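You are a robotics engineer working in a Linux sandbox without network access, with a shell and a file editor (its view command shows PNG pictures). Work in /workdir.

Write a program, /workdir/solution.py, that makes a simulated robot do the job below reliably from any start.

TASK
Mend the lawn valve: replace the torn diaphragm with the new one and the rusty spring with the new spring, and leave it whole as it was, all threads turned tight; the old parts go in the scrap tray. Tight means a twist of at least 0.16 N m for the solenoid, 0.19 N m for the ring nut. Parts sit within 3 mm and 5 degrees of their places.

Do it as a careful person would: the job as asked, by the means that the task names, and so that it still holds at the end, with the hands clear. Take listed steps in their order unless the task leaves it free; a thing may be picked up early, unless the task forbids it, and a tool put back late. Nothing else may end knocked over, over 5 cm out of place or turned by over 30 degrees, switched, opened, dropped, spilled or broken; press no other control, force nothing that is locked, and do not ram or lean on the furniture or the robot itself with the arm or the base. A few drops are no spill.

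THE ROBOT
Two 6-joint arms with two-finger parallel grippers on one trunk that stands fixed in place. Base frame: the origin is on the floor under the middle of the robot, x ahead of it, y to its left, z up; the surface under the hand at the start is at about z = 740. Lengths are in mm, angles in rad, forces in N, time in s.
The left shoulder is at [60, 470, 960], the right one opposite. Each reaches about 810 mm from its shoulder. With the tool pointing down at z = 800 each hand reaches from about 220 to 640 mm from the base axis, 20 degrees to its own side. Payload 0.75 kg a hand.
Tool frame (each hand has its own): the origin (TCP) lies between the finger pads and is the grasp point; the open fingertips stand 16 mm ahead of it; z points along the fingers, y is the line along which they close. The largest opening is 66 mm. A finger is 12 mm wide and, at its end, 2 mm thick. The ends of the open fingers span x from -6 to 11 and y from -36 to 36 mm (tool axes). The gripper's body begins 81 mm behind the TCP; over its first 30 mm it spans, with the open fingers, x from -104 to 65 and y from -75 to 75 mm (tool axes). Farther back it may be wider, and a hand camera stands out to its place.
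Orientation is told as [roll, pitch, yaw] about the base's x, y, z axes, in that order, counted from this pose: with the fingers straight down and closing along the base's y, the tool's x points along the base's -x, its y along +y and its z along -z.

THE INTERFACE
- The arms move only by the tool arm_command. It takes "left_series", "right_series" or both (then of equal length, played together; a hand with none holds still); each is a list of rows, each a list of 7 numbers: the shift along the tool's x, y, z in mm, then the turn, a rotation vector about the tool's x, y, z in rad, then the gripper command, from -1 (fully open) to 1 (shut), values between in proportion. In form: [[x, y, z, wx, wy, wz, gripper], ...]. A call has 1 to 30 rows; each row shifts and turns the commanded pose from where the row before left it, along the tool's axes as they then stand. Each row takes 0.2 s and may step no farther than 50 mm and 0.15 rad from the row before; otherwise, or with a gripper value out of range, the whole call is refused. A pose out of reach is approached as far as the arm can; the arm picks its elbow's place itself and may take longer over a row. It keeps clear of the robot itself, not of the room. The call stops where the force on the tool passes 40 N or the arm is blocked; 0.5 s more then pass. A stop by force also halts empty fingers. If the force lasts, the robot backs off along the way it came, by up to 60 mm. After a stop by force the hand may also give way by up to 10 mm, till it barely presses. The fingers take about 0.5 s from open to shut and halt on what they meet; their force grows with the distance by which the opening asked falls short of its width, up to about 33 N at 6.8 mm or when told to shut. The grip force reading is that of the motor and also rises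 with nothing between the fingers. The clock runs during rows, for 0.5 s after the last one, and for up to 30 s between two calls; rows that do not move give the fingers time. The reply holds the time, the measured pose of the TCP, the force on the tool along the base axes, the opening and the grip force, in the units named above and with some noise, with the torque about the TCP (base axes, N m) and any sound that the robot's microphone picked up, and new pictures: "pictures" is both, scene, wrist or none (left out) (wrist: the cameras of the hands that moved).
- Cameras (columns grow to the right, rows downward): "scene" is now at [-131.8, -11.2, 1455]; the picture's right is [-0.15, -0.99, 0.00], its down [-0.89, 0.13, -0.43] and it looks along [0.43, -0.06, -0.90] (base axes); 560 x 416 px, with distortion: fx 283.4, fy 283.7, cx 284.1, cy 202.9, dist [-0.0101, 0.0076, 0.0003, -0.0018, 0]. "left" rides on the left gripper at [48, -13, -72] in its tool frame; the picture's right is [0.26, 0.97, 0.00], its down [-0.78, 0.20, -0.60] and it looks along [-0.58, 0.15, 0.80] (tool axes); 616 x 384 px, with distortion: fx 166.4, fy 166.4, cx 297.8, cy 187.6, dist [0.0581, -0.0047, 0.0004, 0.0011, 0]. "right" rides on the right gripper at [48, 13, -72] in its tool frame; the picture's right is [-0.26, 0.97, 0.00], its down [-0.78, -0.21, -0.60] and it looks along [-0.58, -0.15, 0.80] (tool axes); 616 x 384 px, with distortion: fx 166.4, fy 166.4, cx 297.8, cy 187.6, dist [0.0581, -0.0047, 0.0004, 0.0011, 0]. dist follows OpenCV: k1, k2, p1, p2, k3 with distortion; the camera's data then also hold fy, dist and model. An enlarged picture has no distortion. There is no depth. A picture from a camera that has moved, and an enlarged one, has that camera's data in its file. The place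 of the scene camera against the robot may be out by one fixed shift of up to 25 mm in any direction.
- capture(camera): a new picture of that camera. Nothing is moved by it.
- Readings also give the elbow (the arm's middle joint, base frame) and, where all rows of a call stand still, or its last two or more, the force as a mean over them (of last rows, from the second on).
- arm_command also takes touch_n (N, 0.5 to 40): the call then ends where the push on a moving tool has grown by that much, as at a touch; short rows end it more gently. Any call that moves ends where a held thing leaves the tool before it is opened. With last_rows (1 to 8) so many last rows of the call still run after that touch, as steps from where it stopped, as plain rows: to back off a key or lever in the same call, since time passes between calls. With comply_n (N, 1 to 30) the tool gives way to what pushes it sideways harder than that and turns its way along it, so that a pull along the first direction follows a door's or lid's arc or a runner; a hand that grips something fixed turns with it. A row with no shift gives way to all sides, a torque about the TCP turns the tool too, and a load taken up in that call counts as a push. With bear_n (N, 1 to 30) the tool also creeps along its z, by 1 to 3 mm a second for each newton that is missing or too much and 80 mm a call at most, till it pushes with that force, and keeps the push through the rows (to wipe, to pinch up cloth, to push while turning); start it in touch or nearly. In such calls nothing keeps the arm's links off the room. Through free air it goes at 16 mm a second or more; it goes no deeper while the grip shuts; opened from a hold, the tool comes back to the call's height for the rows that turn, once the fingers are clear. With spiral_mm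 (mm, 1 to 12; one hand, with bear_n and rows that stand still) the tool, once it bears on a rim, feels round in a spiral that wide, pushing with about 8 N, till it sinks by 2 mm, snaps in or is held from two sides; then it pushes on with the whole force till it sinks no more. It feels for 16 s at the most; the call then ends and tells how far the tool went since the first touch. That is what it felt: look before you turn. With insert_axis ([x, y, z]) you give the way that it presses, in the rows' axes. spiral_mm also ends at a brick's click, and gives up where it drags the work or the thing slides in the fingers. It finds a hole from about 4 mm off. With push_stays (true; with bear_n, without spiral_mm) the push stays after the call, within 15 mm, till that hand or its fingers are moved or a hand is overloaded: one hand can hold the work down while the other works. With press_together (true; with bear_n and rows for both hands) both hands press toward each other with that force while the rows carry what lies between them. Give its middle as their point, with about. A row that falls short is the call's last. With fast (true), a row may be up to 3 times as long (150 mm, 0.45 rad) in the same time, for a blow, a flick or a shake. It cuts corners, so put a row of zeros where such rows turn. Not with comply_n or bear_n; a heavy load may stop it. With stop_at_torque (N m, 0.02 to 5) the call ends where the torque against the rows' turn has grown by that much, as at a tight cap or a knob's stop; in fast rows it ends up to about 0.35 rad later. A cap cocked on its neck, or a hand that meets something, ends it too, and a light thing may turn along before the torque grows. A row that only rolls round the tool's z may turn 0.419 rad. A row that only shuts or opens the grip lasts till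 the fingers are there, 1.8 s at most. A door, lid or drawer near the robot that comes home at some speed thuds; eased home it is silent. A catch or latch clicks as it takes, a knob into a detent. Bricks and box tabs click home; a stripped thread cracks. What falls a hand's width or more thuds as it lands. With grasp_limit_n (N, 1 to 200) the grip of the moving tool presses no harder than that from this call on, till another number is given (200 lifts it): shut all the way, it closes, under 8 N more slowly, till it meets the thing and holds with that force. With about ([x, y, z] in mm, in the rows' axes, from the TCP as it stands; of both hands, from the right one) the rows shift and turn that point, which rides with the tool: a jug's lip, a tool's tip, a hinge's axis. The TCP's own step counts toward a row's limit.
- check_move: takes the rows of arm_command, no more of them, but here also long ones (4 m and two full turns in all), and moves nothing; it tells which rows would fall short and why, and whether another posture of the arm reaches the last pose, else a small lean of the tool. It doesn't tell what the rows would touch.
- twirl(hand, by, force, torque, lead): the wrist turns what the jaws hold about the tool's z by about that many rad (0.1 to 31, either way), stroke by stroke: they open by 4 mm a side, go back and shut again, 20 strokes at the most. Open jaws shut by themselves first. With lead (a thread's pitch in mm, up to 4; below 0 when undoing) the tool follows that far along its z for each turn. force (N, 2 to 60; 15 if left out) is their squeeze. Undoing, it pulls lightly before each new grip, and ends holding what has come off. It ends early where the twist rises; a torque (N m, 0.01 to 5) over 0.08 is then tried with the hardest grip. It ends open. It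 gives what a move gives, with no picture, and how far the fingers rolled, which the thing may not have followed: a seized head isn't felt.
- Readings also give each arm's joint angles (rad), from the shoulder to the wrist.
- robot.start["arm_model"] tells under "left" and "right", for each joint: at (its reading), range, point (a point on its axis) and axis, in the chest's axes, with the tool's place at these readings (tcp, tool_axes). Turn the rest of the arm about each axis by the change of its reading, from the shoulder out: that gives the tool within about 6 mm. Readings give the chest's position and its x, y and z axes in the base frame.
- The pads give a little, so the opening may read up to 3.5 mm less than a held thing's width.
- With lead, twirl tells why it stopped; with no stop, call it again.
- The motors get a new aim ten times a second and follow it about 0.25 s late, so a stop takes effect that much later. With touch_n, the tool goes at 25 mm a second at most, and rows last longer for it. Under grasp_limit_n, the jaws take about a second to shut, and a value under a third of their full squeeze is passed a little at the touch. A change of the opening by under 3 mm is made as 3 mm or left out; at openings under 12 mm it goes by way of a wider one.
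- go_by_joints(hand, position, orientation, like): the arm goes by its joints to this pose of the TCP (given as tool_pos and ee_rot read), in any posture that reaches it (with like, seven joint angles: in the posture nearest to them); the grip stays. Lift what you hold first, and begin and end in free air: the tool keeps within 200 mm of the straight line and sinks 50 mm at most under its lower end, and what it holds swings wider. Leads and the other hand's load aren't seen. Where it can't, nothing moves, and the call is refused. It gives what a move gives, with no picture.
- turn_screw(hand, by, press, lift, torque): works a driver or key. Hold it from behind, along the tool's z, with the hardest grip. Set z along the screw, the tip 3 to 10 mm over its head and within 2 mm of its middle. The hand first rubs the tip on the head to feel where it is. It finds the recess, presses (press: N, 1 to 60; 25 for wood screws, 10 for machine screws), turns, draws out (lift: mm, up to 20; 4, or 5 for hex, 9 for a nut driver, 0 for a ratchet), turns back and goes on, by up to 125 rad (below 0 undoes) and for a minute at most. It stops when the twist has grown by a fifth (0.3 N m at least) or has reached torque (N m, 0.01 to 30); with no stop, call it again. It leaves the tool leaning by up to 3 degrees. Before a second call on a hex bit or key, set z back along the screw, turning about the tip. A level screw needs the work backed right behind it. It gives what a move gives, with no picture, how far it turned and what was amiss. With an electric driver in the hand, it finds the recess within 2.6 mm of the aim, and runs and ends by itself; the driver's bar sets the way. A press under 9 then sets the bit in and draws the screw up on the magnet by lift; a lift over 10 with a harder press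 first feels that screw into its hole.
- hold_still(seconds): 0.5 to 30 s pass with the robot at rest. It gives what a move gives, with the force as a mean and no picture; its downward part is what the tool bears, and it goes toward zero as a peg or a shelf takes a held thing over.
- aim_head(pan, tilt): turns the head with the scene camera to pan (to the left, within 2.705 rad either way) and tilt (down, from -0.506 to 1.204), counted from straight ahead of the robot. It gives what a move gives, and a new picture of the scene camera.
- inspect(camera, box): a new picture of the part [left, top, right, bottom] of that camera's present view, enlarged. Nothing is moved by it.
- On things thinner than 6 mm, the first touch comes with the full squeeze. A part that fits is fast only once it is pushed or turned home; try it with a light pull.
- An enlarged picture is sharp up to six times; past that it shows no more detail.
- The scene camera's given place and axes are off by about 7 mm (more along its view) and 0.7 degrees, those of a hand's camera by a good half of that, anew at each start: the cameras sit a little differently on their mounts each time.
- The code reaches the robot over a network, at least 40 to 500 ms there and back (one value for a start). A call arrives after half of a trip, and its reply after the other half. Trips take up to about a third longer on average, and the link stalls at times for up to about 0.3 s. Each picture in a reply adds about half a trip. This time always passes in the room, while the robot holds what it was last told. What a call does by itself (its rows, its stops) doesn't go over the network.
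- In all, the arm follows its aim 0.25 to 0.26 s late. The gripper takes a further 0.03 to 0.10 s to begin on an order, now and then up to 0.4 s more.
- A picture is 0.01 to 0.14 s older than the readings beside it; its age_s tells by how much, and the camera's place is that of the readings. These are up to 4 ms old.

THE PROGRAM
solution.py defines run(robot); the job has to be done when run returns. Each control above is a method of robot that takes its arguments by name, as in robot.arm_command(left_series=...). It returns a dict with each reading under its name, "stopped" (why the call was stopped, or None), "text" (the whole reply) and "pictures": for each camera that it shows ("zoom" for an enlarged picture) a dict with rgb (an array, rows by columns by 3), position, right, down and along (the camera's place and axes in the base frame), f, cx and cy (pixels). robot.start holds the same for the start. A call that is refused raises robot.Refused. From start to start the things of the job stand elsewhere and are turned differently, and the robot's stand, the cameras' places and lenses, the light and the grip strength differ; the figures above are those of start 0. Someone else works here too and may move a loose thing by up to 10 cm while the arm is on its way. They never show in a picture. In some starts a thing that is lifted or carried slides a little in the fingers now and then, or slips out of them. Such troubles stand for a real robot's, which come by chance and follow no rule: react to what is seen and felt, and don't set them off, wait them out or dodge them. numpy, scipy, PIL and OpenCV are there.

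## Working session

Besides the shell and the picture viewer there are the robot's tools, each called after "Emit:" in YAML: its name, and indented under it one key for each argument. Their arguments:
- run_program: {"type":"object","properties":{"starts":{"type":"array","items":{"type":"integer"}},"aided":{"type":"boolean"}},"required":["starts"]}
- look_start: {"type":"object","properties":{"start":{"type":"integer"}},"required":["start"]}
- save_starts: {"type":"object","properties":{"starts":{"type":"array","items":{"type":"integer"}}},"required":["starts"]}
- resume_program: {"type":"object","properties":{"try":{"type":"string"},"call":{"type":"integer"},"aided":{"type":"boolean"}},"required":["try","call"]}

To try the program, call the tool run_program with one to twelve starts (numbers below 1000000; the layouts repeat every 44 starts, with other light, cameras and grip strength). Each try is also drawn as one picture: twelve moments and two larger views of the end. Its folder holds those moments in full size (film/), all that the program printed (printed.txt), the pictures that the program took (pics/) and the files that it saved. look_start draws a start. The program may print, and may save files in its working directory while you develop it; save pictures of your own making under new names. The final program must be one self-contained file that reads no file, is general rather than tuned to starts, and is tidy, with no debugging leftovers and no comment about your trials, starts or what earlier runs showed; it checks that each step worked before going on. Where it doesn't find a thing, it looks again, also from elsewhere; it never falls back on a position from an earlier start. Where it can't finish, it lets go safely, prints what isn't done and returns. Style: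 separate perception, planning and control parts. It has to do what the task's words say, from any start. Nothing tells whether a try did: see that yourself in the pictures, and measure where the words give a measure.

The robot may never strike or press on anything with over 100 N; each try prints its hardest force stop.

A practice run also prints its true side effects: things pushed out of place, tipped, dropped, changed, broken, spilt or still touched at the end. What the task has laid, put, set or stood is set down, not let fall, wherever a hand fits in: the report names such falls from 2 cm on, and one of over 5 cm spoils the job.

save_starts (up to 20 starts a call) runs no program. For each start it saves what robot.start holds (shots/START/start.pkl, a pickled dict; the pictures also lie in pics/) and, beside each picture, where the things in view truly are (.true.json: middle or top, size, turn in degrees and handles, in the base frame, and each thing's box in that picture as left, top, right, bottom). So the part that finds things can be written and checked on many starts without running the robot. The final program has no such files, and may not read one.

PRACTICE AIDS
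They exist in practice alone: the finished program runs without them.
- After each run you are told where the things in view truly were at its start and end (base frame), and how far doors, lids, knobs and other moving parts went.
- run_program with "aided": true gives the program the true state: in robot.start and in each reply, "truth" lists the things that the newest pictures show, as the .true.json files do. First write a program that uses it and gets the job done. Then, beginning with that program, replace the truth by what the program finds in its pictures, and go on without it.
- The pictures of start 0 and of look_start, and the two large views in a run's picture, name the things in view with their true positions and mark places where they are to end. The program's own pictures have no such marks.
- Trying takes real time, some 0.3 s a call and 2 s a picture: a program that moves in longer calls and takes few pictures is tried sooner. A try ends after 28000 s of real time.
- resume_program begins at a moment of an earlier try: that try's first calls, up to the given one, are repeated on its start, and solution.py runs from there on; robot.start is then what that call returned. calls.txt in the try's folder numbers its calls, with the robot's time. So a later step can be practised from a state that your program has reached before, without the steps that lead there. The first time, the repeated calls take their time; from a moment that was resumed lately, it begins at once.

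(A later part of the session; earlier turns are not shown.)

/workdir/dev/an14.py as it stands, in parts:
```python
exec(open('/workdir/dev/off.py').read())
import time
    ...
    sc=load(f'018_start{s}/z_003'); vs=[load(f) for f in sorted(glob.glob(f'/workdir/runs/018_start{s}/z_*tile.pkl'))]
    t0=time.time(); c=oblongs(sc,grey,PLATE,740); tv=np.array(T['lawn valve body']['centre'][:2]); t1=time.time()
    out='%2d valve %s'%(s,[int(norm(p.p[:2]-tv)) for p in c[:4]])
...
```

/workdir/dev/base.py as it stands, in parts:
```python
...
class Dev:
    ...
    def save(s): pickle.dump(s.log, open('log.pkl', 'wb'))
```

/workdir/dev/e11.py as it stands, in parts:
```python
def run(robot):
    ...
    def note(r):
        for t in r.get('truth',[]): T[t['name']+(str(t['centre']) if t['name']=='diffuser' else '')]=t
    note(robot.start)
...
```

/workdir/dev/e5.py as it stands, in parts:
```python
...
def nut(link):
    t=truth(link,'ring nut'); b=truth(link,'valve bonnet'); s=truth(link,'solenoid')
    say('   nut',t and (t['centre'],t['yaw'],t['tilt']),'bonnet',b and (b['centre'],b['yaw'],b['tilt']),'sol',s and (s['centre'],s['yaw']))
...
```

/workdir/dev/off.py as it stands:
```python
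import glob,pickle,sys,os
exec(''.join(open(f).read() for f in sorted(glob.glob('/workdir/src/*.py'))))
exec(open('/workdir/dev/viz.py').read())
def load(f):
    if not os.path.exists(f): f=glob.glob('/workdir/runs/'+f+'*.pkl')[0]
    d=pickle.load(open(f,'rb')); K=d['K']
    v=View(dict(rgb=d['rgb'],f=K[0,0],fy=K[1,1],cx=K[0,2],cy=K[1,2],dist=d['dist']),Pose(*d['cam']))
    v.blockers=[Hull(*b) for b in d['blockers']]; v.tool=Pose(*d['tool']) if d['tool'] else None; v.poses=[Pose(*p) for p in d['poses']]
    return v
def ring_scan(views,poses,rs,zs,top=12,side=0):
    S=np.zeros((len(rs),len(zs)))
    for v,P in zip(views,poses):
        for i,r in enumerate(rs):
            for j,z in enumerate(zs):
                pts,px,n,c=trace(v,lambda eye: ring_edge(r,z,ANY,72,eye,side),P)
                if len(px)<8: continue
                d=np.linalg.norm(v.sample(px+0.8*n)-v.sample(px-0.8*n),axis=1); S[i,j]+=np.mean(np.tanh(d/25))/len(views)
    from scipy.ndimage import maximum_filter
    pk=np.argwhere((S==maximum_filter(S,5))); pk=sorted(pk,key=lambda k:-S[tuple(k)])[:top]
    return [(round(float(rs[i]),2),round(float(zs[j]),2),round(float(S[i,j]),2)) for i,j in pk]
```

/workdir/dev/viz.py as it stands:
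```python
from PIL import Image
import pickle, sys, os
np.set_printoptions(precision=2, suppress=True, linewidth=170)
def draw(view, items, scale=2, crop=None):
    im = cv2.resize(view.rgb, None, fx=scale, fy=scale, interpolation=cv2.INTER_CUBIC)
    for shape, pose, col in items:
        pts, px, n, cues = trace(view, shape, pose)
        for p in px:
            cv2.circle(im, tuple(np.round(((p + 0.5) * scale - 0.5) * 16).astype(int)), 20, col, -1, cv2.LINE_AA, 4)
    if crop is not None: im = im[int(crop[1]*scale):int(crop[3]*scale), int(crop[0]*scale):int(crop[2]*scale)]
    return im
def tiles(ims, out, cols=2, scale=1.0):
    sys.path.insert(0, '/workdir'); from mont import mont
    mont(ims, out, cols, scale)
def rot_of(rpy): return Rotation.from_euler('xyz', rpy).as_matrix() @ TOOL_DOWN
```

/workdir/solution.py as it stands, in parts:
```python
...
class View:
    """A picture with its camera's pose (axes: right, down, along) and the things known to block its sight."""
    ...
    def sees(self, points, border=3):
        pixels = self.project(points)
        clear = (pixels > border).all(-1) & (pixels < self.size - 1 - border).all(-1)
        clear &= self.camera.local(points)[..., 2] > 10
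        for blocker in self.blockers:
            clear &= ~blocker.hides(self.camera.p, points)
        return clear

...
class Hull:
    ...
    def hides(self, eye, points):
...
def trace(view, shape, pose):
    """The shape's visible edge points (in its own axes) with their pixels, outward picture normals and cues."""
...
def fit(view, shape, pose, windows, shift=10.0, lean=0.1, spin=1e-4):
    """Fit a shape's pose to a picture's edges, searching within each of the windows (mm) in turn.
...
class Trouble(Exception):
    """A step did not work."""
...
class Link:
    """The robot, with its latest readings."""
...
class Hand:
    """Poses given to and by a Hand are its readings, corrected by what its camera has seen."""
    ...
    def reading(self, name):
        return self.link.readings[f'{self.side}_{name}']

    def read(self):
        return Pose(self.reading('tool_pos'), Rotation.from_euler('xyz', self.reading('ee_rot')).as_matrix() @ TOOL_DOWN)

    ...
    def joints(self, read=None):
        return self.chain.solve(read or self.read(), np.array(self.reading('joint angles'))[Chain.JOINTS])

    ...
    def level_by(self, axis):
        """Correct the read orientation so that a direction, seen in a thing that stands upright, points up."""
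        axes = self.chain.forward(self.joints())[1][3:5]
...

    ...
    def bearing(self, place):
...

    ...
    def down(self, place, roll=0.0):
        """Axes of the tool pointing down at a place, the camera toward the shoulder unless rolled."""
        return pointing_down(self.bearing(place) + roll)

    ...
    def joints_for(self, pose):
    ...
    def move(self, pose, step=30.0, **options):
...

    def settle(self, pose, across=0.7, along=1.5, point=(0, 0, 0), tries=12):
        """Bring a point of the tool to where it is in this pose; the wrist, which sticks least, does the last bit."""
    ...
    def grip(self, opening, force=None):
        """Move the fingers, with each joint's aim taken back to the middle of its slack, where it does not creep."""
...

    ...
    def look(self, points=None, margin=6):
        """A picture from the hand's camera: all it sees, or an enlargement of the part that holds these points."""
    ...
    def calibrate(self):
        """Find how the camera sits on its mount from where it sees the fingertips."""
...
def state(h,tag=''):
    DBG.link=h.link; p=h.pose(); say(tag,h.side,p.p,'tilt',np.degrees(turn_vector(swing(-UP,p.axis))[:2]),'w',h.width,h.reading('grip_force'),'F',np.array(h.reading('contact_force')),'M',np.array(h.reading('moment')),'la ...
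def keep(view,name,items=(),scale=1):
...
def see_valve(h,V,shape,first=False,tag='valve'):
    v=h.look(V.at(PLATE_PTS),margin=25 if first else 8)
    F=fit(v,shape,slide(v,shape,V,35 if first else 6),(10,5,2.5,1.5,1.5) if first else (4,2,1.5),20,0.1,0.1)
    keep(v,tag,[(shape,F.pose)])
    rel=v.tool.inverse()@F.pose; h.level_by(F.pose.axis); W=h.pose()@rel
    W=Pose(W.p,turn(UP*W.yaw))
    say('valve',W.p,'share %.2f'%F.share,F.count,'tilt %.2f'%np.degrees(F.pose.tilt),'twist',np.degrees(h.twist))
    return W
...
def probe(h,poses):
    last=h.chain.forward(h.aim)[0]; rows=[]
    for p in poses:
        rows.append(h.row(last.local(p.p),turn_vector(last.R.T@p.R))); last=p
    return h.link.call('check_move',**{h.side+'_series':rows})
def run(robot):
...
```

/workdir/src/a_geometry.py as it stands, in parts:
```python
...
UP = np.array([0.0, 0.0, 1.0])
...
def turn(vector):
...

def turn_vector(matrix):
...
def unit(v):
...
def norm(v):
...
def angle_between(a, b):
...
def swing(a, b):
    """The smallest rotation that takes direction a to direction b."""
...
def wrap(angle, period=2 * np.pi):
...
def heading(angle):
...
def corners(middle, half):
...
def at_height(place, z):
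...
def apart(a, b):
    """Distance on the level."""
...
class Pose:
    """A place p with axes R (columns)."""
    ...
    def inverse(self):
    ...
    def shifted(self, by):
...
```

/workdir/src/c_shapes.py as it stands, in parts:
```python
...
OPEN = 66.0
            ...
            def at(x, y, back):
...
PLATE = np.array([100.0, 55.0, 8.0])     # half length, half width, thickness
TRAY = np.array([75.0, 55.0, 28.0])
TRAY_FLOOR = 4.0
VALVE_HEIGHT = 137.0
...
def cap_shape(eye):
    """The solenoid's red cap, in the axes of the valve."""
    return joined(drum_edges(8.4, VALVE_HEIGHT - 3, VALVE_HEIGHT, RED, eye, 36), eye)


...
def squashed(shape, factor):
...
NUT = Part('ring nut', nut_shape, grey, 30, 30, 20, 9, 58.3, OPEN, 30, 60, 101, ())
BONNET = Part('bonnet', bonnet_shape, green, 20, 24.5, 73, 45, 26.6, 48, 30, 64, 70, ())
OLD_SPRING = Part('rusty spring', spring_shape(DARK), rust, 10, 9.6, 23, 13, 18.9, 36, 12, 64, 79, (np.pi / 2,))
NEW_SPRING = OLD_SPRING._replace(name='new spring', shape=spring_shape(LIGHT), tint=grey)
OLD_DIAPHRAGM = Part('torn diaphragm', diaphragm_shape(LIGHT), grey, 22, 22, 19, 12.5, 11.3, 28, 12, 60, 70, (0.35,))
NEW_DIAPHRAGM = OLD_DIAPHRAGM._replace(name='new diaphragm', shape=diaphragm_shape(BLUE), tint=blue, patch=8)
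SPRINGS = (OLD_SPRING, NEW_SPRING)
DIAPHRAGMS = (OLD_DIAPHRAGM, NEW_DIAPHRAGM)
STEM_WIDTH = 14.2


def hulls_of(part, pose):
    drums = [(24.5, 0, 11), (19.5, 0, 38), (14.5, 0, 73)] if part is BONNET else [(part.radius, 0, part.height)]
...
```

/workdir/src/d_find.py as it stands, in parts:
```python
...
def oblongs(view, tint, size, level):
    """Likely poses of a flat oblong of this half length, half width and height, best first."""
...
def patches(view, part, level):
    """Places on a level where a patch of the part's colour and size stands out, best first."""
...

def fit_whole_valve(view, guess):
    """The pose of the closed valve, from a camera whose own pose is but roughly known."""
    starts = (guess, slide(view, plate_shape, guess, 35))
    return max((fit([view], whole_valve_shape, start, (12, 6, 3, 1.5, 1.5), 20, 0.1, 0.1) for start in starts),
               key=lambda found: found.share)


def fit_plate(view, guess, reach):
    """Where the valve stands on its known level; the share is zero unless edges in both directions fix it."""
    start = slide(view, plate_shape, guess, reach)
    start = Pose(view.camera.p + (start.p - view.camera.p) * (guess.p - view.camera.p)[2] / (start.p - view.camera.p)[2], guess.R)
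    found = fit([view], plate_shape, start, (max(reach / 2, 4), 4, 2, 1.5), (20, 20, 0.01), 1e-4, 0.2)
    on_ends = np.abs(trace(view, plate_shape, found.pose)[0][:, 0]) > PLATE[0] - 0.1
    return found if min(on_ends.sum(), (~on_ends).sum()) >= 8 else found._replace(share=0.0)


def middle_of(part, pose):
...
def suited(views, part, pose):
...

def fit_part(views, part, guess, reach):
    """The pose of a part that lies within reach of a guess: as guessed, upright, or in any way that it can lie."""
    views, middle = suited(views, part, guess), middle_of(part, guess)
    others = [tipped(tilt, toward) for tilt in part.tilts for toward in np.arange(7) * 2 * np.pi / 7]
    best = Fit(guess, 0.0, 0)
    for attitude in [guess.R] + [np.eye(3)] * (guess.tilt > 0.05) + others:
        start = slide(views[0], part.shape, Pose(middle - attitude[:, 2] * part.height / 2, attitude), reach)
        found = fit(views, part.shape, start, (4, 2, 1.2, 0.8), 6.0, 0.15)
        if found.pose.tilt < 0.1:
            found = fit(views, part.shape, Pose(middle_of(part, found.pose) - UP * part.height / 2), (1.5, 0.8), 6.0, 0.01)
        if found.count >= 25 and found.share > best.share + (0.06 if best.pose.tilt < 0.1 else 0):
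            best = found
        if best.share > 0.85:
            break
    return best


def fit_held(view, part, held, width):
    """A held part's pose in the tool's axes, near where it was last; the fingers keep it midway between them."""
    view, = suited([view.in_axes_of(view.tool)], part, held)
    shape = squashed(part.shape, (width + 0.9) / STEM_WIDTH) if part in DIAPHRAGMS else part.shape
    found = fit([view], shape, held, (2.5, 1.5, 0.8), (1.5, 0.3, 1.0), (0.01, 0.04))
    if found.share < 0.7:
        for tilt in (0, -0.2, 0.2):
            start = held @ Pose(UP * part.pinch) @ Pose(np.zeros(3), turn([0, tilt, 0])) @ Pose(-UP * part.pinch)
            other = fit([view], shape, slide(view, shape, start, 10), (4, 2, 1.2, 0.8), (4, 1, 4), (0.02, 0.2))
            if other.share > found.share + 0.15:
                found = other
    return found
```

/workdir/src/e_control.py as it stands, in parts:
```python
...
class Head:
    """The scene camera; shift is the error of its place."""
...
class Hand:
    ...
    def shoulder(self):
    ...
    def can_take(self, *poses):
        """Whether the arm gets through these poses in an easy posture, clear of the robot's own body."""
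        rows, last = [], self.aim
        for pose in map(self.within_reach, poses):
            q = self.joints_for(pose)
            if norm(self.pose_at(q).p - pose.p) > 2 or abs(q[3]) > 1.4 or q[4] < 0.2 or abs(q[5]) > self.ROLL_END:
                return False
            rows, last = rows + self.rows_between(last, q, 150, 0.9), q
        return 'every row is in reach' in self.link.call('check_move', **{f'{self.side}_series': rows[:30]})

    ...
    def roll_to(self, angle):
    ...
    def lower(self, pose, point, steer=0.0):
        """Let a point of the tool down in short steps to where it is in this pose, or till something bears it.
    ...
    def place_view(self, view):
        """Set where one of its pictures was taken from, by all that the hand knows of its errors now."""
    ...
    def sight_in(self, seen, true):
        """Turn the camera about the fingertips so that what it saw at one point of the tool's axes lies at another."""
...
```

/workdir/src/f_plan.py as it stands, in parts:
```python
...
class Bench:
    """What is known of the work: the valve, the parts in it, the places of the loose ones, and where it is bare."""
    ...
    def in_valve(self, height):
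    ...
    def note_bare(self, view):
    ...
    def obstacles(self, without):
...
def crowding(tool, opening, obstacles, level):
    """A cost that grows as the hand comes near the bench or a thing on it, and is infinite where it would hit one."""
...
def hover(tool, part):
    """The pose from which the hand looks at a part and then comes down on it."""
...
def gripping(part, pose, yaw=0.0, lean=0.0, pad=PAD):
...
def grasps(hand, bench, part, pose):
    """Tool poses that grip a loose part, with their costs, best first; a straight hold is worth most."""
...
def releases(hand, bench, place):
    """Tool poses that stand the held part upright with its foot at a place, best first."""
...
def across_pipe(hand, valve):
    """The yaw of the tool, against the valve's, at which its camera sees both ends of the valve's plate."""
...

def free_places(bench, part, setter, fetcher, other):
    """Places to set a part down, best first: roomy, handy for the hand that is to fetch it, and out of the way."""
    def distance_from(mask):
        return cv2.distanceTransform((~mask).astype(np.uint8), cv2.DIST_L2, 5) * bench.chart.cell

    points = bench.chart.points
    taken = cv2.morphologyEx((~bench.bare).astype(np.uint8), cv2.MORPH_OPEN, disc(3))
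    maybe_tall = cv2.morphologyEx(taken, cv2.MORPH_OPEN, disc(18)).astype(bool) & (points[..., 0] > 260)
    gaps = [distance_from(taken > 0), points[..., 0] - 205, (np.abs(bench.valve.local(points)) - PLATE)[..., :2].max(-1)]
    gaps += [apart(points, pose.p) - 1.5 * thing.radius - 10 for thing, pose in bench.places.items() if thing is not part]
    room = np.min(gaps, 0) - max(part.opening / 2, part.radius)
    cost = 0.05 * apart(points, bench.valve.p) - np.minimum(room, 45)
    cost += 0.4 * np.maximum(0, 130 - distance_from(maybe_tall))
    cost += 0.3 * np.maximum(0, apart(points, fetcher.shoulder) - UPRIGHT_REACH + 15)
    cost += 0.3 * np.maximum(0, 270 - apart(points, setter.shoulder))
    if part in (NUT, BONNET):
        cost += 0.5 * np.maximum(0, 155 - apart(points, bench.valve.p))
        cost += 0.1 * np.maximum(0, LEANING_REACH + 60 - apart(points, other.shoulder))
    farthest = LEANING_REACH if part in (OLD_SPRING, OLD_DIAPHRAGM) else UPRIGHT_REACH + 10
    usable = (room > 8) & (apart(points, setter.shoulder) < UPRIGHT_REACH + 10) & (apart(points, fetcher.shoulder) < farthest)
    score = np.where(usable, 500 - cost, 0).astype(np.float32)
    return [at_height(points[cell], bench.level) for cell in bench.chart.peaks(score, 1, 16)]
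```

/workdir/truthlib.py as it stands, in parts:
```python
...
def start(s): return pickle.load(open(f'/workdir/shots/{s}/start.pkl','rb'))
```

```bash
cd /workdir && cat > src/g_job.py <<'EOF'


# ======================================================================== control: the job

NOMINAL_BENCH = 740.0
TRAVEL_HEIGHT = 190.0
ON_AXIS = PAD * [0, 0, 1]


class Job:
    def __init__(self, robot):
        self.link = Link(robot)
        self.head = Head(self.link)
        self.hands = [Hand(self.link, side) for side in ('left', 'right')]
        self.out = list(self.hands)       # the hands that are over the bench
        self.bench = self.worker = None

    @property
    def level(self):
        return self.bench.level if self.bench else NOMINAL_BENCH

    def other(self, hand):
        return self.hands[hand is self.hands[0]]

    # ---- getting about

    def rise(self, hand):
        here = hand.pose()
        if here.p[2] < self.level + TRAVEL_HEIGHT - 15:
            hand.move(Pose(at_height(here.p, self.level + TRAVEL_HEIGHT), here.R))

    def go_home(self, hand):
        if hand in self.out:
            self.rise(hand)
            hand.move(hand.down(np.array([300, hand.shoulder[1], self.level + 260])), step=42)
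            self.out.remove(hand)

    def travel(self, hand, tool, height=TRAVEL_HEIGHT):
        """Go over everything on the bench to above a pose."""
        self.go_home(self.other(hand))
        self.out = [hand]
        self.rise(hand)
        hand.move(Pose(at_height(tool.p, self.level + height), tool.R), step=30 if hand.hold else 42)

    def travel_toward(self, hand, place, height):
        """Go as near to above a place as the hand gets pointing down."""
        distance = np.clip(apart(place, hand.shoulder), 230, 555)
        self.travel(hand, hand.down(hand.shoulder + distance * heading(hand.bearing(place))), height)

    # ---- looking for things

    def look_round(self, hand, place):
        self.travel_toward(hand, place, 230)
        for angle in (0, 2.1, -2.1):
            hand.roll_to(angle)
            yield hand, hand.look()

    def lookouts(self, near=None):
        """Cameras, each with a picture, from one viewpoint after another: near a place, from the head, then all over."""
        if near is not None:
            hand = min(self.hands, key=lambda h: apart(near, h.shoulder) - 100 * (h in self.out))
            yield from self.look_round(hand, near)
        for hand in self.hands:
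            self.go_home(hand)
        self.head.aim(0, 0.95)
        for y in (20, 400, -360):
            yield self.head, self.head.look(corners([390, y, self.level], [240, 200, 0]))
        for hand, side in zip(self.hands, (1, -1)):
            for x, y in ((250, 300), (270, 80), (450, 250), (330, 500)):
                yield from self.look_round(hand, np.array([x, y * side, 0]))

    def find(self, part):
        last = self.bench.places.pop(part, None)
        for eye, view in self.lookouts(last and last.p):
            unknown = [place for place in patches(view, part, self.level)
                       if all(apart(place, pose.p) > 0.8 * thing.radius for thing, pose in self.bench.places.items())]
            for place in unknown[:3]:
                found = fit_part([eye.look(corners(place + UP * part.height / 2, part.radius + 22))], part, Pose(place), 18)
                if found.share > 0.6:
                    self.bench.places[part] = found.pose
                    return
        raise Trouble(f'the {part.name} is nowhere to be seen')

    def find_tray(self):
        for _, view in self.lookouts(self.bench.tray and self.bench.tray.p):
            for tray in oblongs(view, red, TRAY, self.level):
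                if view.sees(tray.at(corners(0, TRAY * [1, 1, 0]))).mean() > 0.7:
                    self.bench.tray = tray
                    return
        raise Trouble('the scrap tray is nowhere to be seen')

    def find_valve(self):
        for eye, view in self.lookouts(self.bench.valve.p):
            for guess in oblongs(view, grey, PLATE, self.level)[:2]:
                found = fit_plate(eye.look(guess.at(corners(0, PLATE + 20))), guess, 20)
                if found.share > 0.6:
                    self.bench.valve = found.pose
                    return
        raise Trouble('the valve is nowhere to be seen')

    # ---- getting its bearings

    def whole_valve_from(self, eye, guesses):
        for guess in guesses:
            found = fit_whole_valve(eye.look(guess.at(corners(UP * 30, PLATE + [35, 35, 25]))), guess)
            if found.share > 0.65 and found.pose.tilt < 0.2:
                return found.pose
        return None

    def valve_in_scene(self):
        for pan, tilt in ((0, 0.95), (0, 0.7), (0.4, 0.95), (-0.4, 0.95)):
            valve = self.whole_valve_from(self.head, oblongs(self.head.aim(pan, tilt), grey, PLATE, self.level)[:3])
            if valve:
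                return valve
        raise Trouble('the valve is nowhere to be seen')

    def introduce(self, hand, guess):
        """Let a hand find its camera's mount from its fingers, and its tilt from the valve. Returns the valve as it sees it."""
        self.travel_toward(hand, guess.p, 230)
        calibrated = False
        for angle in (0, 0.8, -0.8, 1.6, -1.6):
            hand.roll_to(angle)
            calibrated = calibrated or hand.calibrate()
            valve = calibrated and (self.whole_valve_from(hand, [guess])
                                    or self.whole_valve_from(hand, oblongs(hand.look(), grey, PLATE, self.level)[:2]))
            if valve:
                seen = hand.pose().inverse() @ valve
                hand.level_by(valve.axis)
                return upright(hand.pose() @ seen)
        raise Trouble(f'the {hand.side} hand cannot make out ' + ('the valve' if calibrated else 'its fingers'))

    def get_bearings(self):
        for hand in self.hands:
            self.go_home(hand)
        in_scene = guess = self.valve_in_scene()
        self.bench = None
        for hand in sorted(self.hands, key=lambda h: apart(h.shoulder, in_scene.p)):
            valve = self.introduce(hand, upright(guess))
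            self.bench = self.bench or Bench(valve)
            guess = self.bench.valve
            hand.shift = hand.shift + guess.p - valve.p
            for angle in (0, 2.1, -2.1):
                hand.roll_to(angle)
                self.bench.note_bare(hand.look())
        self.head.shift = self.head.shift + guess.p - in_scene.p
        left, right = (apart(hand.shoulder, guess.p) for hand in self.hands)
        self.worker = self.hands[bool(left > UPRIGHT_REACH and right < left)]

    def sight_worker(self):
        """Refine the working hand's tilt and camera from two pictures of the valve taken half a turn apart."""
        hand, bench = self.worker, self.bench
        self.over_valve(BONNET)
        hand.settle(Pose(bench.valve.at(UP * (VALVE_HEIGHT + 34)), hand.pose().R), 3, 3)
        angle = np.clip(hand.aim[5] % np.pi, 0.45, 2.7)
        views = []
        for roll in sorted((angle, angle - np.pi), key=lambda a: abs(a - hand.aim[5])):
            hand.roll_to(roll)
            views.append(hand.look(bench.valve.at(np.vstack([corners(0, PLATE + 8), UP * (VALVE_HEIGHT + 25)]))))
        plates = [fit([view], plate_shape, bench.valve, (6, 3, 1.5, 1.5), 20, 0.1, 0.1) for view in views]
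        if min(plate.share for plate in plates) < 0.6:
            raise Trouble('the valve is not where it was')
        seen = views[0].tool.inverse() @ Pose((plates[0].pose.p + plates[1].pose.p) / 2, plates[0].pose.R)
        hand.level_by(plates[0].pose.axis + plates[1].pose.axis)
        views = [hand.place_view(view) for view in views]
        cap = fit(views, cap_shape, upright(views[0].tool @ seen), (4, 2, 0.8), 10, 1e-4)
        places = [fit_plate(view, cap.pose, 4).pose.p for view in views]
        middle = np.mean(places, 0)
        if cap.share < 0.6 or apart(middle, cap.pose.p) > 3:
            raise Trouble('the solenoid is not where it belongs')
        hand.sight_in(np.mean([view.tool.local(p) for view, p in zip(views, places)], 0),
                      np.mean([view.tool.local(middle) for view in views], 0))
        bench.valve = Pose(middle, cap.pose.R)

    def take_stock(self):
        for part in (NEW_DIAPHRAGM, NEW_SPRING):
            if part not in self.bench.places:
                self.find(part)
        self.find_tray()

    # ---- at the valve

    def at_valve(self, part, height, pad=PAD):
        """The working hand's pose with the part, held or to be gripped, upright at this height on the valve's axis."""
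        hand, valve = self.worker, self.bench.in_valve(height)
        if hand.hold:
            return Pose(valve.p, valve.R @ turn(UP * across_pipe(hand, valve))) @ hand.hold.pose.inverse()
        return gripping(part, valve, across_pipe(hand, valve), pad=pad)

    def see_valve(self, reach=5):
        """Look at the valve's plate from where the working hand is; tells whether it is still about there."""
        hand = self.worker
        view = hand.look(self.bench.valve.at(corners(0, PLATE + reach + 4)))
        if hand.hold:
            view.blockers += hulls_of(hand.hold.part, view.tool @ hand.hold.pose)
        found = fit_plate(view, self.bench.valve, reach)
        if found.share > 0.6:
            self.bench.valve = found.pose
        return found.share > 0.6

    def recheck_valve(self):
        if not self.see_valve():
            raise Trouble('the valve is not where it was')

    def over_valve(self, part):
        for _ in range(3):
            self.travel(self.worker, self.at_valve(part, 0))
            if self.see_valve(10):
                return
            self.find_valve()
        raise Trouble('the valve cannot be made out from above')

    def close_in(self, part, pad=PAD):
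        """Bring the open fingers round a part that sits in the valve."""
        hand = self.worker
        hand.opening = part.opening
        self.over_valve(part)
        hand.move(self.at_valve(part, part.seat + part.height - part.pinch + 20, pad))
        self.recheck_valve()
        hand.settle(self.at_valve(part, part.seat + part.height - part.pinch + 9, pad), 1.2, 2.5, pad)
        hand.settle(self.at_valve(part, part.seat, pad), 0.8, 1.5, pad)

    def squeeze(self, hand, part, force=None):
        if abs(hand.grip(0, force or part.force) - part.width) > 3.5:
            width = hand.width
            hand.grip(part.opening)
            raise Trouble(f'the fingers closed to {width:.0f} mm, not on the {part.name}')

    def take_out(self, part):
        hand = self.worker
        if part is NUT:
            self.unscrew_nut()
        else:
            self.close_in(part)
            self.squeeze(hand, part)
        self.note_hold(hand, part, self.bench.in_valve(part.seat), PAD[2] if part is NUT else None)
        self.bench.inside.remove(part)
        self.bench.places[part] = self.bench.in_valve(part.seat)
        here = hand.pose()
        for rise in np.arange(10, part.entry - part.seat + 20, 10):
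            hand.move(here.shifted(UP * rise), step=12)
        self.rise(hand)
        self.check_hold(hand)
        return hand

    def wind(self, height, angle):
        """Open round the nut, centre on it, and turn the empty hand to where a stroke begins."""
        hand = self.worker

        def centre():
            R = hand.pose().R
            R = swing(R[:, 2], -UP) @ R
            hand.settle(Pose(self.bench.valve.at(UP * (height + NUT.pinch)) - R @ ON_AXIS, R), 0.7, 1.5, ON_AXIS)

        if hand.opening < OPEN:
            hand.grip(OPEN)
            centre()
            hand.roll_to(hand.joints_for(self.at_valve(NUT, height, ON_AXIS))[5])
            self.recheck_valve()
            centre()
        hand.roll_to(angle)
        centre()

    def unscrew_nut(self):
        """Turn the nut in strokes till it comes away with a light pull."""
        hand, height = self.worker, NUT.seat
        self.close_in(NUT, ON_AXIS)
        for stroke in range(9):
            self.wind(height, -hand.ROLL_END)
            self.squeeze(hand, NUT)
            hand.roll(-2 * hand.ROLL_END)
            height = min(height + NUT_PITCH * hand.ROLL_END / np.pi, NUT_START)
            if height == NUT_START:
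                here = hand.pose()
                hand.move(here.shifted(UP * 12), step=8)
                if hand.pose().p[2] > here.p[2] + 6:
                    return
                hand.move(here, step=8)
        raise Trouble('the ring nut does not come off')

    def insert(self, part):
        hand, rest = self.worker, NUT_START if part is NUT else part.seat
        self.over_valve(part)
        self.check_hold(hand)
        hand.move(self.at_valve(part, (VALVE_HEIGHT if part is NUT else part.entry) + 18))
        self.recheck_valve()
        if part is NUT:
            hand.settle(self.at_valve(part, VALVE_HEIGHT + 5), 1.2, 2.5, hand.hold.pose.p)
            hand.move(self.at_valve(part, part.entry + 14), step=12)
            self.recheck_valve()
        for offset in ((0, 0), (0, 0), (1.5, 0), (-1.5, 0), (0, 1.5), (0, -1.5)):
            foot, aside = hand.hold.pose.p, np.r_[offset, 0]
            hand.settle(self.at_valve(part, part.entry + 4).shifted(aside), 0.6, 2.0, foot)
            short = hand.lower(self.at_valve(part, rest - 1).shifted(aside), foot, steer=7) - 1
            if short < 3:
                return
            hand.move(self.at_valve(part, part.entry + 14), step=12)
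            self.recheck_valve()
            self.check_hold(hand)
        raise Trouble(f'the {part.name} does not go in')

    def sits(self, part, height):
        """Whether a part is seen upright at this height on the valve's axis, from two sides."""
        hand, seat = self.worker, self.bench.in_valve(height)
        hand.move(hover(self.at_valve(part, height), part), step=15)
        self.see_valve()
        seat = self.bench.in_valve(height)
        views = self.two_looks(hand, part, seat, -1.6 * np.sign(hand.aim[5] + 1e-6))
        found = fit(suited(views, part, seat), part.shape, seat, (4, 2, 0.8), 4.0, 0.01)
        miss = middle_of(part, found.pose) - middle_of(part, seat)
        return found.share > 0.35 and norm(miss[:2]) < 2.5 and abs(miss[2]) < 2.5

    # ---- picking up and setting down

    def note_hold(self, hand, part, pose, depth=None):
        """The fingers have closed on a part that had this pose, and so have centred and straightened it between them."""
        local = hand.pose().inverse() @ pose
        axis, pinch = unit(local.axis * [1, 0, 1]), local.at(UP * part.pinch) * [1, 0, 1]
        if axis[2] > 0 and part in SPRINGS:
            axis, pinch = -axis, local.at(UP * (part.height - part.pinch)) * [1, 0, 1]
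        if depth:
            pinch[2] = depth
        hand.hold = Hold(part, Pose(pinch - axis * part.pinch, np.column_stack([np.cross([0, 1, 0], axis), [0, 1, 0], axis])))

    def check_hold(self, hand):
        part, held = hand.hold
        view = hand.look((hand.pose() @ held).at(corners(UP * part.height / 2, [part.radius + 5] * 2 + [part.height / 2 + 5])))
        found = fit_held(view, part, held, hand.width)
        if found.share > 0.5:
            hand.hold = Hold(part, found.pose)

    def two_looks(self, hand, part, pose, roll):
        box = corners(middle_of(part, pose), [part.radius + 14] * 2 + [part.height / 2 + 5])
        views = [hand.look(box)]
        if roll:
            hand.roll(-roll)
            views.append(hand.look(box))
        return views

    def best_grasp(self, hand, part, options):
        for _, tool in options[:12]:
            if hand.can_take(Pose(at_height(tool.p, self.level + TRAVEL_HEIGHT), tool.R), hover(tool, part), tool):
                return tool
        return None

    def side_look(self, hand, part, tool):
        """A roll from which the hand, over a grasp, gets a second view of the part."""
        above = hover(tool, part)
        for roll in (1.6, -1.6, 0.9, -0.9):
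            rolled = above @ Pose(np.zeros(3), turn(UP * roll))
            if (abs(hand.joints_for(above)[5] - roll) < hand.ROLL_END
                    and np.isfinite(crowding(rolled, part.opening, self.bench.obstacles(part), self.level))
                    and not DECK.hides((rolled @ hand.mount).p, corners(tool.at(PAD), 0.6 * part.radius)).any()
                    and hand.can_take(above, rolled)):
                return roll
        return 0

    def pick(self, part, liked):
        """Pick up a loose part, with the liked hand unless the other holds it much better."""
        bench = self.bench
        if part not in bench.places:
            self.find(part)
        for _ in range(4):
            pose = bench.places[part]
            options = {hand: grasps(hand, bench, part, pose) for hand in self.hands}
            able = sorted((hand for hand in self.hands if options[hand]),
                          key=lambda hand: options[hand][0][0] + (hand is not liked) * (1.2 if liked is self.worker else 9))
            hand, tool = next(((h, t) for h in able for t in [self.best_grasp(h, part, options[h])] if t), (None, None))
            if not tool:
                raise Trouble(f'neither hand can get at the {part.name}')
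            hand.opening = part.opening
            if hand not in self.out or apart(hand.pose().p, hover(tool, part).p) > 40:
                self.travel(hand, hover(tool, part))
            roll = self.side_look(hand, part, tool)
            hand.move(hover(tool, part) @ Pose(np.zeros(3), turn(UP * roll)), step=20)
            found = fit_part(self.two_looks(hand, part, pose, roll), part, pose, 16)
            if found.share < 0.5:
                self.find(part)
                continue
            bench.places[part] = found.pose
            shift = middle_of(part, found.pose) - middle_of(part, pose)
            axis = found.pose.axis * (np.sign(found.pose.axis @ pose.axis) if part in SPRINGS else 1)
            if norm(shift) < 6 and angle_between(axis, pose.axis) < 0.12:
                laid = Pose(middle_of(part, found.pose), swing(pose.axis, axis))
                tool = laid @ tool.shifted(-middle_of(part, pose))
                hand.settle(tool.shifted(-tool.axis * (part.height - part.pinch + 9)), 1.5, 2.5)
                hand.settle(tool, 0.8, 1.3)
                self.squeeze(hand, part)
                self.note_hold(hand, part, found.pose)
                hand.move(hand.pose().shifted(UP * 30), step=12)
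                self.rise(hand)
                self.check_hold(hand)
                return hand
        raise Trouble(f'the {part.name} cannot be made out for certain')

    def take(self, part, liked):
        for hand in self.hands:
            if hand.hold:
                return hand
        return self.take_out(part) if part in self.bench.inside else self.pick(part, liked)

    def let_go(self, hand):
        part, held = hand.hold
        self.bench.places[part], hand.hold = hand.pose() @ held, None
        hand.grip(part.opening)
        hand.move(hand.pose().shifted(UP * (part.height - part.pinch + 12)), step=12)

    def set_down(self, hand, places):
        """Stand the held part at the first of the places that the hand gets at; tells whether there was one."""
        part = hand.hold.part
        for place in places[:8]:
            for tool in releases(hand, self.bench, place)[:3]:
                if hand.can_take(Pose(at_height(tool.p, self.level + TRAVEL_HEIGHT), tool.R), tool):
                    self.travel(hand, tool)
                    hand.move(tool.shifted(UP * 35))
                    hand.settle(tool.shifted(UP * 11), 3, 2.5, hand.hold.pose.p)
                    hand.lower(tool.shifted(-UP * 14), hand.hold.pose.p)
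                    self.let_go(hand)
                    self.bench.places[part] = upright(self.bench.places[part])
                    return True
        return False

    def put_aside(self, hand, fetcher):
        part = hand.hold.part
        if not self.set_down(hand, free_places(self.bench, part, hand, fetcher, self.other(hand))):
            raise Trouble(f'there is no room for the {part.name}')

    # ---- the steps

    def take_off(self, part):
        self.put_aside(self.take(part, self.worker), self.worker)

    def scrap(self, part):
        nearest = min(self.hands, key=lambda h: apart(h.shoulder, self.bench.tray.p))
        hand = self.take(part, nearest)
        if hand is not nearest:
            self.put_aside(hand, nearest)
            hand = self.take(part, nearest)
        self.find_tray()
        tray = self.bench.tray
        ends = sorted((tray.at([x, 0, TRAY_FLOOR]) for x in (-28, 28)), key=lambda p: apart(p, hand.shoulder))
        if not self.set_down(hand, [ends[part is OLD_SPRING]]):
            raise Trouble('the scrap tray is out of reach')

    def put_in(self, part):
        for _ in range(3):
            hand = self.take(part, self.worker)
            if hand is self.worker and angle_between(hand.hold.pose.axis, -UP) < 0.12:
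                break
            self.put_aside(hand, self.worker)
        else:
            raise Trouble(f'the {part.name} cannot be taken straight')
        self.insert(part)
        self.let_go(hand)
        if not self.sits(part, NUT_START if part is NUT else part.seat):
            raise Trouble(f'the {part.name} does not sit right')
        del self.bench.places[part]
        self.bench.inside.append(part)

    def back_off(self):
        for hand in list(self.out):
            if not hand.hold and hand.opening == 0:
                hand.grip(min(hand.width + 16, OPEN))
            self.rise(hand)

    def attempt(self, action, *arguments, tries=4):
        for left in reversed(range(tries)):
            try:
                return action(*arguments)
            except (Trouble, self.link.robot.Refused) as trouble:
                if not left:
                    raise
                print(f'Trying again: {trouble}.')
                self.back_off()

    def steps(self):
        return [
            ('find the valve', self.get_bearings),
            ('find the spares and the scrap tray', self.take_stock),
            ('take the measure of the valve', self.sight_worker),
            ('take off the ring nut', self.take_off, NUT),
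            ('take off the bonnet', self.take_off, BONNET),
            ('scrap the rusty spring', self.scrap, OLD_SPRING),
            ('scrap the torn diaphragm', self.scrap, OLD_DIAPHRAGM),
            ('put in the new diaphragm', self.put_in, NEW_DIAPHRAGM),
            ('put in the new spring', self.put_in, NEW_SPRING),
            ('put the bonnet back', self.put_in, BONNET),
            ('put the ring nut back', self.put_in, NUT),
        ]
EOF
python3 - <<'EOF'
s=open('/workdir/src/a_geometry.py').read()
s+='''

def upright(pose):
    return Pose(pose.p, turn(UP * pose.yaw))
'''
open('/workdir/src/a_geometry.py','w').write(s)
s=open('/workdir/src/c_shapes.py').read()
s=s.replace("STEM_WIDTH = 14.2\n","STEM_WIDTH = 14.2\nNUT_PITCH = 3.0\nNUT_START = 70.0       # the nut's foot where its thread begins\n")
open('/workdir/src/c_shapes.py','w').write(s)
EOF
cat > dev/dbg.py <<'EOF'


# ---- development hooks
import pickle as _pk, os as _os, time as _time, traceback as _tb
from PIL import Image as _Im
np.set_printoptions(precision=1, suppress=True, linewidth=200)
class DBG: n=0; link=None; job=None; T={}; keep=True; depth=0
def say(*a):
    with open('log.txt','a') as f: print('[%4d %4.0f]'%(DBG.n, DBG.link.readings['time'] if DBG.link else 0)+' '*DBG.depth, *a, file=f)
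_call=Link.call
def _c(self,name,**kw):
    DBG.link=self; DBG.n+=1
    try: r=_call(self,name,**kw)
    except Exception as e: say('REFUSED',name,str(e)[:200]); raise
    if r.get('stopped'): say('STOPPED',name,r['stopped'])
    for l in r.get('text','').split('\n'):
        if 'heard' in l: say('SOUND',l)
    if name=='check_move' and 'every row is in reach' not in r: say('check_move:',r['text'][-160:].replace('\n',' '))
    for t in r.get('truth',[]) or []:
        if 'centre' in t:
            k=t['name']
            if k=='diffuser': continue
            DBG.T[k]=t
    return r
Link.call=_c
def T(name):
    t=DBG.T.get({'bonnet':'valve bonnet','valve':'lawn valve body'}.get(name,name))
    return 'T%s y%s t%s'%([int(x) for x in t['centre']],t.get('yaw'),t.get('tilt')) if t else ''
def tl(axis): return np.degrees(turn_vector(swing(UP,axis))[:2])
def state(h,tag=''):
    p=h.pose(); say(tag,h.side,p.p,'tilt',tl(-p.axis),'w',h.width,h.reading('grip_force'),'F',np.array(h.reading('contact_force')),'M',h.reading('moment'),'lag',((h.aim-h.joints())*1000).round().astype(int),'q6 %.2f'%h.joints()[5])
def keep(view,name,items=(),scale=1):
    if not DBG.keep: return
    im=view.rgb.copy()
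    for shape,pose in items:
        for p in trace(view,shape,pose)[1]: cv2.circle(im,tuple(np.round(p*16).astype(int)),14,(255,0,255),-1,cv2.LINE_AA,4)
    name=name.replace(' ','_'); k=0
    while _os.path.exists(f'z_{DBG.n:04d}_{name}{k}.jpg'): k+=1
    _Im.fromarray(im).save(f'z_{DBG.n:04d}_{name}{k}.jpg',quality=88)
    _pk.dump(dict(rgb=cv2.imencode('.jpg',view.rgb,[1,95])[1],cam=(view.camera.p,view.camera.R),K=view.matrix,dist=view.dist,tool=(view.tool.p,view.tool.R) if hasattr(view,'tool') else None,blockers=[(b.normals,b.offsets) for b in view.blockers],poses=[(p.p,p.R) for s,p in items]),open(f'z_{DBG.n:04d}_{name}{k}.pkl','wb'))
def _wrapf(name,after):
    f=globals()[name]
    def g(*a,**k):
        r=f(*a,**k); after(r,*a,**k); return r
    globals()[name]=g
def _fp(r,views,part,guess,reach):
    say('fit_part',part.name,len(views),middle_of(part,r.pose),'d',middle_of(part,r.pose)-middle_of(part,guess),'tilt',tl(r.pose.axis),'share %.2f'%r.share,r.count,T(part.name))
    for v in views: keep(v,part.name,[(part.shape,r.pose),(part.shape,guess)][:1])
def _fh(r,view,part,held,width):
    say('fit_held',part.name,'pinch',r.pose.at(UP*part.pinch),'d',r.pose.at(UP*part.pinch)-held.at(UP*part.pinch),'lean %.1f was %.1f'%tuple(np.degrees(np.arctan2(p.axis[0],-p.axis[2])) for p in (r.pose,held)),'share %.2f'%r.share,r.count,'w',width,T(part.name))
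    keep(view,'held_'+part.name,[(squashed(part.shape,(width+.9)/STEM_WIDTH) if part in DIAPHRAGMS else part.shape,view.tool@r.pose)])
def _fl(r,view,guess,reach):
    say('plate',r.pose.p,'d',(r.pose.p-guess.p)[:2],'yaw %.1f'%np.degrees(r.pose.yaw),'share %.2f'%r.share,r.count,T('valve'))
    if r.share<0.75: keep(view,'plate',[(plate_shape,r.pose)])
def _fw(r,view,guess):
    say('whole',r.pose.p,'tilt',tl(r.pose.axis),'share %.2f'%r.share,T('valve'))
    if r.share<0.75: keep(view,'whole',[(whole_valve_shape,r.pose)])
def _pl(r,bench,part,*h):
    say('places',part.name,[p[:2].astype(int).tolist() for p in r[:4]])
    im=np.dstack([bench.bare*200]*3).astype(np.uint8)
    for k,p in enumerate(r[:4]): cv2.circle(im,(int((p[1]+760)/4),int((p[0]-120)/4)),6-k,(255,0,0),-1)
    _Im.fromarray(im[::-1,::-1]).save(f'z_{DBG.n:04d}_places.png')
_wrapf('fit_part',_fp); _wrapf('fit_held',_fh); _wrapf('fit_plate',_fl); _wrapf('fit_whole_valve',_fw); _wrapf('free_places',_pl)
def _wrapm(cls,name,after=None,quiet=False):
    f=getattr(cls,name)
    def g(self,*a,**k):
        if not quiet: say('>',name,*[getattr(x,'name',getattr(x,'side','')) for x in a])
        n=DBG.n; DBG.depth+=not quiet
        try: r=f(self,*a,**k)
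        except Trouble as e:
            if not getattr(e,'said',0): e.said=1; say('TROUBLE in',name,e)
            raise
        finally: DBG.depth-=not quiet
        if after: after(self,r,DBG.n-n,*a,**k)
        return r
    setattr(cls,name,g)
for _n in ('find','find_tray','find_valve','introduce','take_out','insert','pick','set_down','unscrew_nut'): _wrapm(Job,_n)
_wrapm(Job,'sits',lambda s,r,n,part,h: say('sits',part.name,r,T(part.name),T('valve')),True)
_wrapm(Job,'sight_worker',lambda s,r,n: say('sighted',s.bench.valve.p,'twist',np.degrees(s.worker.twist),'mount',s.worker.mount.p,np.degrees(turn_vector(s.worker.mount.R@s.worker.nominal_mount.R.T)),'dist %.0f'%apart(s.worker.shoulder,s.bench.valve.p)),True)
_wrapm(Job,'squeeze',lambda s,r,n,h,*a,**k: state(h,'gripped'),True)
_wrapm(Job,'best_grasp',lambda s,r,n,h,part,o: say('grasp',h.side,r and (r.p,'tilt',tl(-r.axis),'roll %.1f'%wrap(r.yaw-h.down(r.p).yaw)),'cost %.2f'%o[0][0],n,'checks'),True)
_wrapm(Hand,'lower',lambda s,r,n,pose,point,**k: (say('lowered short %.1f in %d calls, off'%(r,n),(s.pose().at(point)-pose.at(point))[:2]),state(s)),True)
_wrapm(Hand,'settle',lambda s,r,n,*a,**k: n>8 and say('settle took',n),True)
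def snapshot(job,tag):
    nm=lambda p:p.name; P=lambda p:p and (p.p,p.R); b=job.bench
    st=dict(hands=[dict(twist=h.twist,shift=h.shift,mount=P(h.mount),aim=h.aim,way=h.way,opening=h.opening,bias=h.camera_bias,hold=h.hold and (h.hold.part.name,P(h.hold.pose))) for h in job.hands],
      out=[h.side for h in job.out],worker=job.worker.side,head=(job.head.shift,job.head.picture),valve=P(b.valve),tray=P(b.tray),inside=[p.name for p in b.inside],places={k.name:P(v) for k,v in b.places.items()},bare=b.bare,n=DBG.n,start=DBG.start)
    _pk.dump(st,open(f'stash_{tag}.pkl','wb')); say('=== stash',tag,'at call',DBG.n)
def restore(robot,run,tag):
    st=_pk.load(open(f'/workdir/runs/{run}/stash_{tag}.pkl','rb')); DBG.start=st['start']; now=robot.start
    class R: start=st['start']
    job=Job(R); job.link.robot=robot; job.link.readings=now; DBG.link=job.link; DBG.n=st['n']
    parts={p.name:p for p in (NUT,BONNET,*SPRINGS,*DIAPHRAGMS)}
    for h,d in zip(job.hands,st['hands']):
        h.twist,h.shift,h.mount,h.aim,h.way,h.opening,h.camera_bias=d['twist'],d['shift'],Pose(*d['mount']),d['aim'],d['way'],d['opening'],d['bias']
        h.hold=d['hold'] and Hold(parts[d['hold'][0]],Pose(*d['hold'][1]))
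    job.out=[h for h in job.hands if h.side in st['out']]; job.worker=[h for h in job.hands if h.side==st['worker']][0]
    job.head.shift,job.head.picture=st['head']; b=job.bench=Bench(Pose(*st['valve'])); b.tray=st['tray'] and Pose(*st['tray'])
    b.inside=[parts[n] for n in st['inside']]; b.places={parts[k]:Pose(*v) for k,v in st['places'].items()}; b.bare=st['bare']
    return job
def play(job,first=0,last=99):
    DBG.job=job
    try:
        for k,(name,action,*args) in enumerate(job.steps()):
            if first<=k<=last:
                say('#### step',k,name); job.attempt(action,*args); snapshot(job,k+1)
        print('steps done at %.0f s, %d calls'%(job.link.readings['time'],DBG.n)); return True
    except Exception as e:
        say(_tb.format_exc()[-700:]); print('FAILED step',k,name,repr(e)[:150]); return False
def fresh(robot):
    DBG.start={k:v for k,v in robot.start.items()}; job=Job(robot); DBG.link=job.link; return job
EOF
cat > build.sh <<'EOF'
#!/bin/bash
cd /workdir; cat src/*.py dev/dbg.py "$@" > solution.py; python3 -m py_compile solution.py
EOF
cat > dev/r0.py <<'EOF'
def run(robot):
    play(fresh(robot))
EOF
python3 - <<'EOF'
s=open('/workdir/dev/off.py').read()
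s=s.replace("    v=View(dict(rgb=d['rgb'],","    if d['rgb'].ndim<3: d['rgb']=cv2.imdecode(d['rgb'],1)\n    v=View(dict(rgb=d['rgb'],")
open('/workdir/dev/off.py','w').write(s)
EOF
./build.sh dev/r0.py; python3 -m pyflakes solution.py 2>&1 | head
```

```text
python3.13: No module named pyflakes
```

Emit:
run_program:
  starts: [0]
  aided: true

```text
start 0: the program ran to its end; ended at 189 s after 141 calls; force stops 0; side effects: none; picture: runs/020_start0/film.png
truly, at the start (base frame, mm): lawn valve body middle [305.0, -13.0, 775.0], turned -59.0 degrees; new diaphragm middle [427.0, 162.0, 750.0], turned 12.0 degrees; new spring middle [284.0, 215.0, 760.0], turned -118.0 degrees; valve bonnet middle [305.0, -13.0, 823.0], turned -59.0 degrees; solenoid middle [305.0, -13.0, 856.0], turned -59.0 degrees; ring nut middle [305.0, -13.0, 810.0], turned -59.0 degrees; scrap top [379.0, -317.0, 744.0], turned -100.0 degrees; scrap tray middle [379.0, -317.0, 754.0], turned -100.0 degrees; diffuser middle [210.0, -200.0, 752.0], turned -79.0 degrees; valve spares board middle [304.0, 281.0, 744.0], turned -77.0 degrees; leaflet middle [667.0, -93.0, 873.0], turned -90.0 degrees; diffuser middle [410.0, -520.0, 752.0], turned -4.0 degrees
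truly, at the end (base frame, mm): lawn valve body middle [305.0, -13.0, 775.0], turned -59.0 degrees; new diaphragm middle [427.0, 162.0, 750.0], turned 12.0 degrees; new spring middle [284.0, 215.0, 760.0], turned -118.0 degrees; valve bonnet middle [305.0, -13.0, 823.0], turned -59.0 degrees; solenoid middle [305.0, -13.0, 856.0], turned -59.0 degrees; ring nut middle [305.0, -13.0, 810.0], turned -59.0 degrees; scrap top [379.0, -317.0, 744.0], turned -100.0 degrees; diffuser middle [210.0, -200.0, 752.0], turned -79.0 degrees; leaflet middle [667.0, -93.0, 873.0], turned -90.0 degrees; valve spares board middle [304.0, 281.0, 744.0], turned -77.0 degrees; scrap tray middle [379.0, -317.0, 754.0], turned -100.0 degrees
Trying again: the left hand did not get within [413.4 719.  -63.5] mm of its place.
Trying again: the left hand did not get within [238.4  72.6 -88.7] mm of its place.
Trying again: the left hand did not get within [231.1  52.9 -52.8] mm of its place.
FAILED step 2 take the measure of the valve Trouble('the left hand did not get within [218.3  62.2 -56.9] mm of its place')
```

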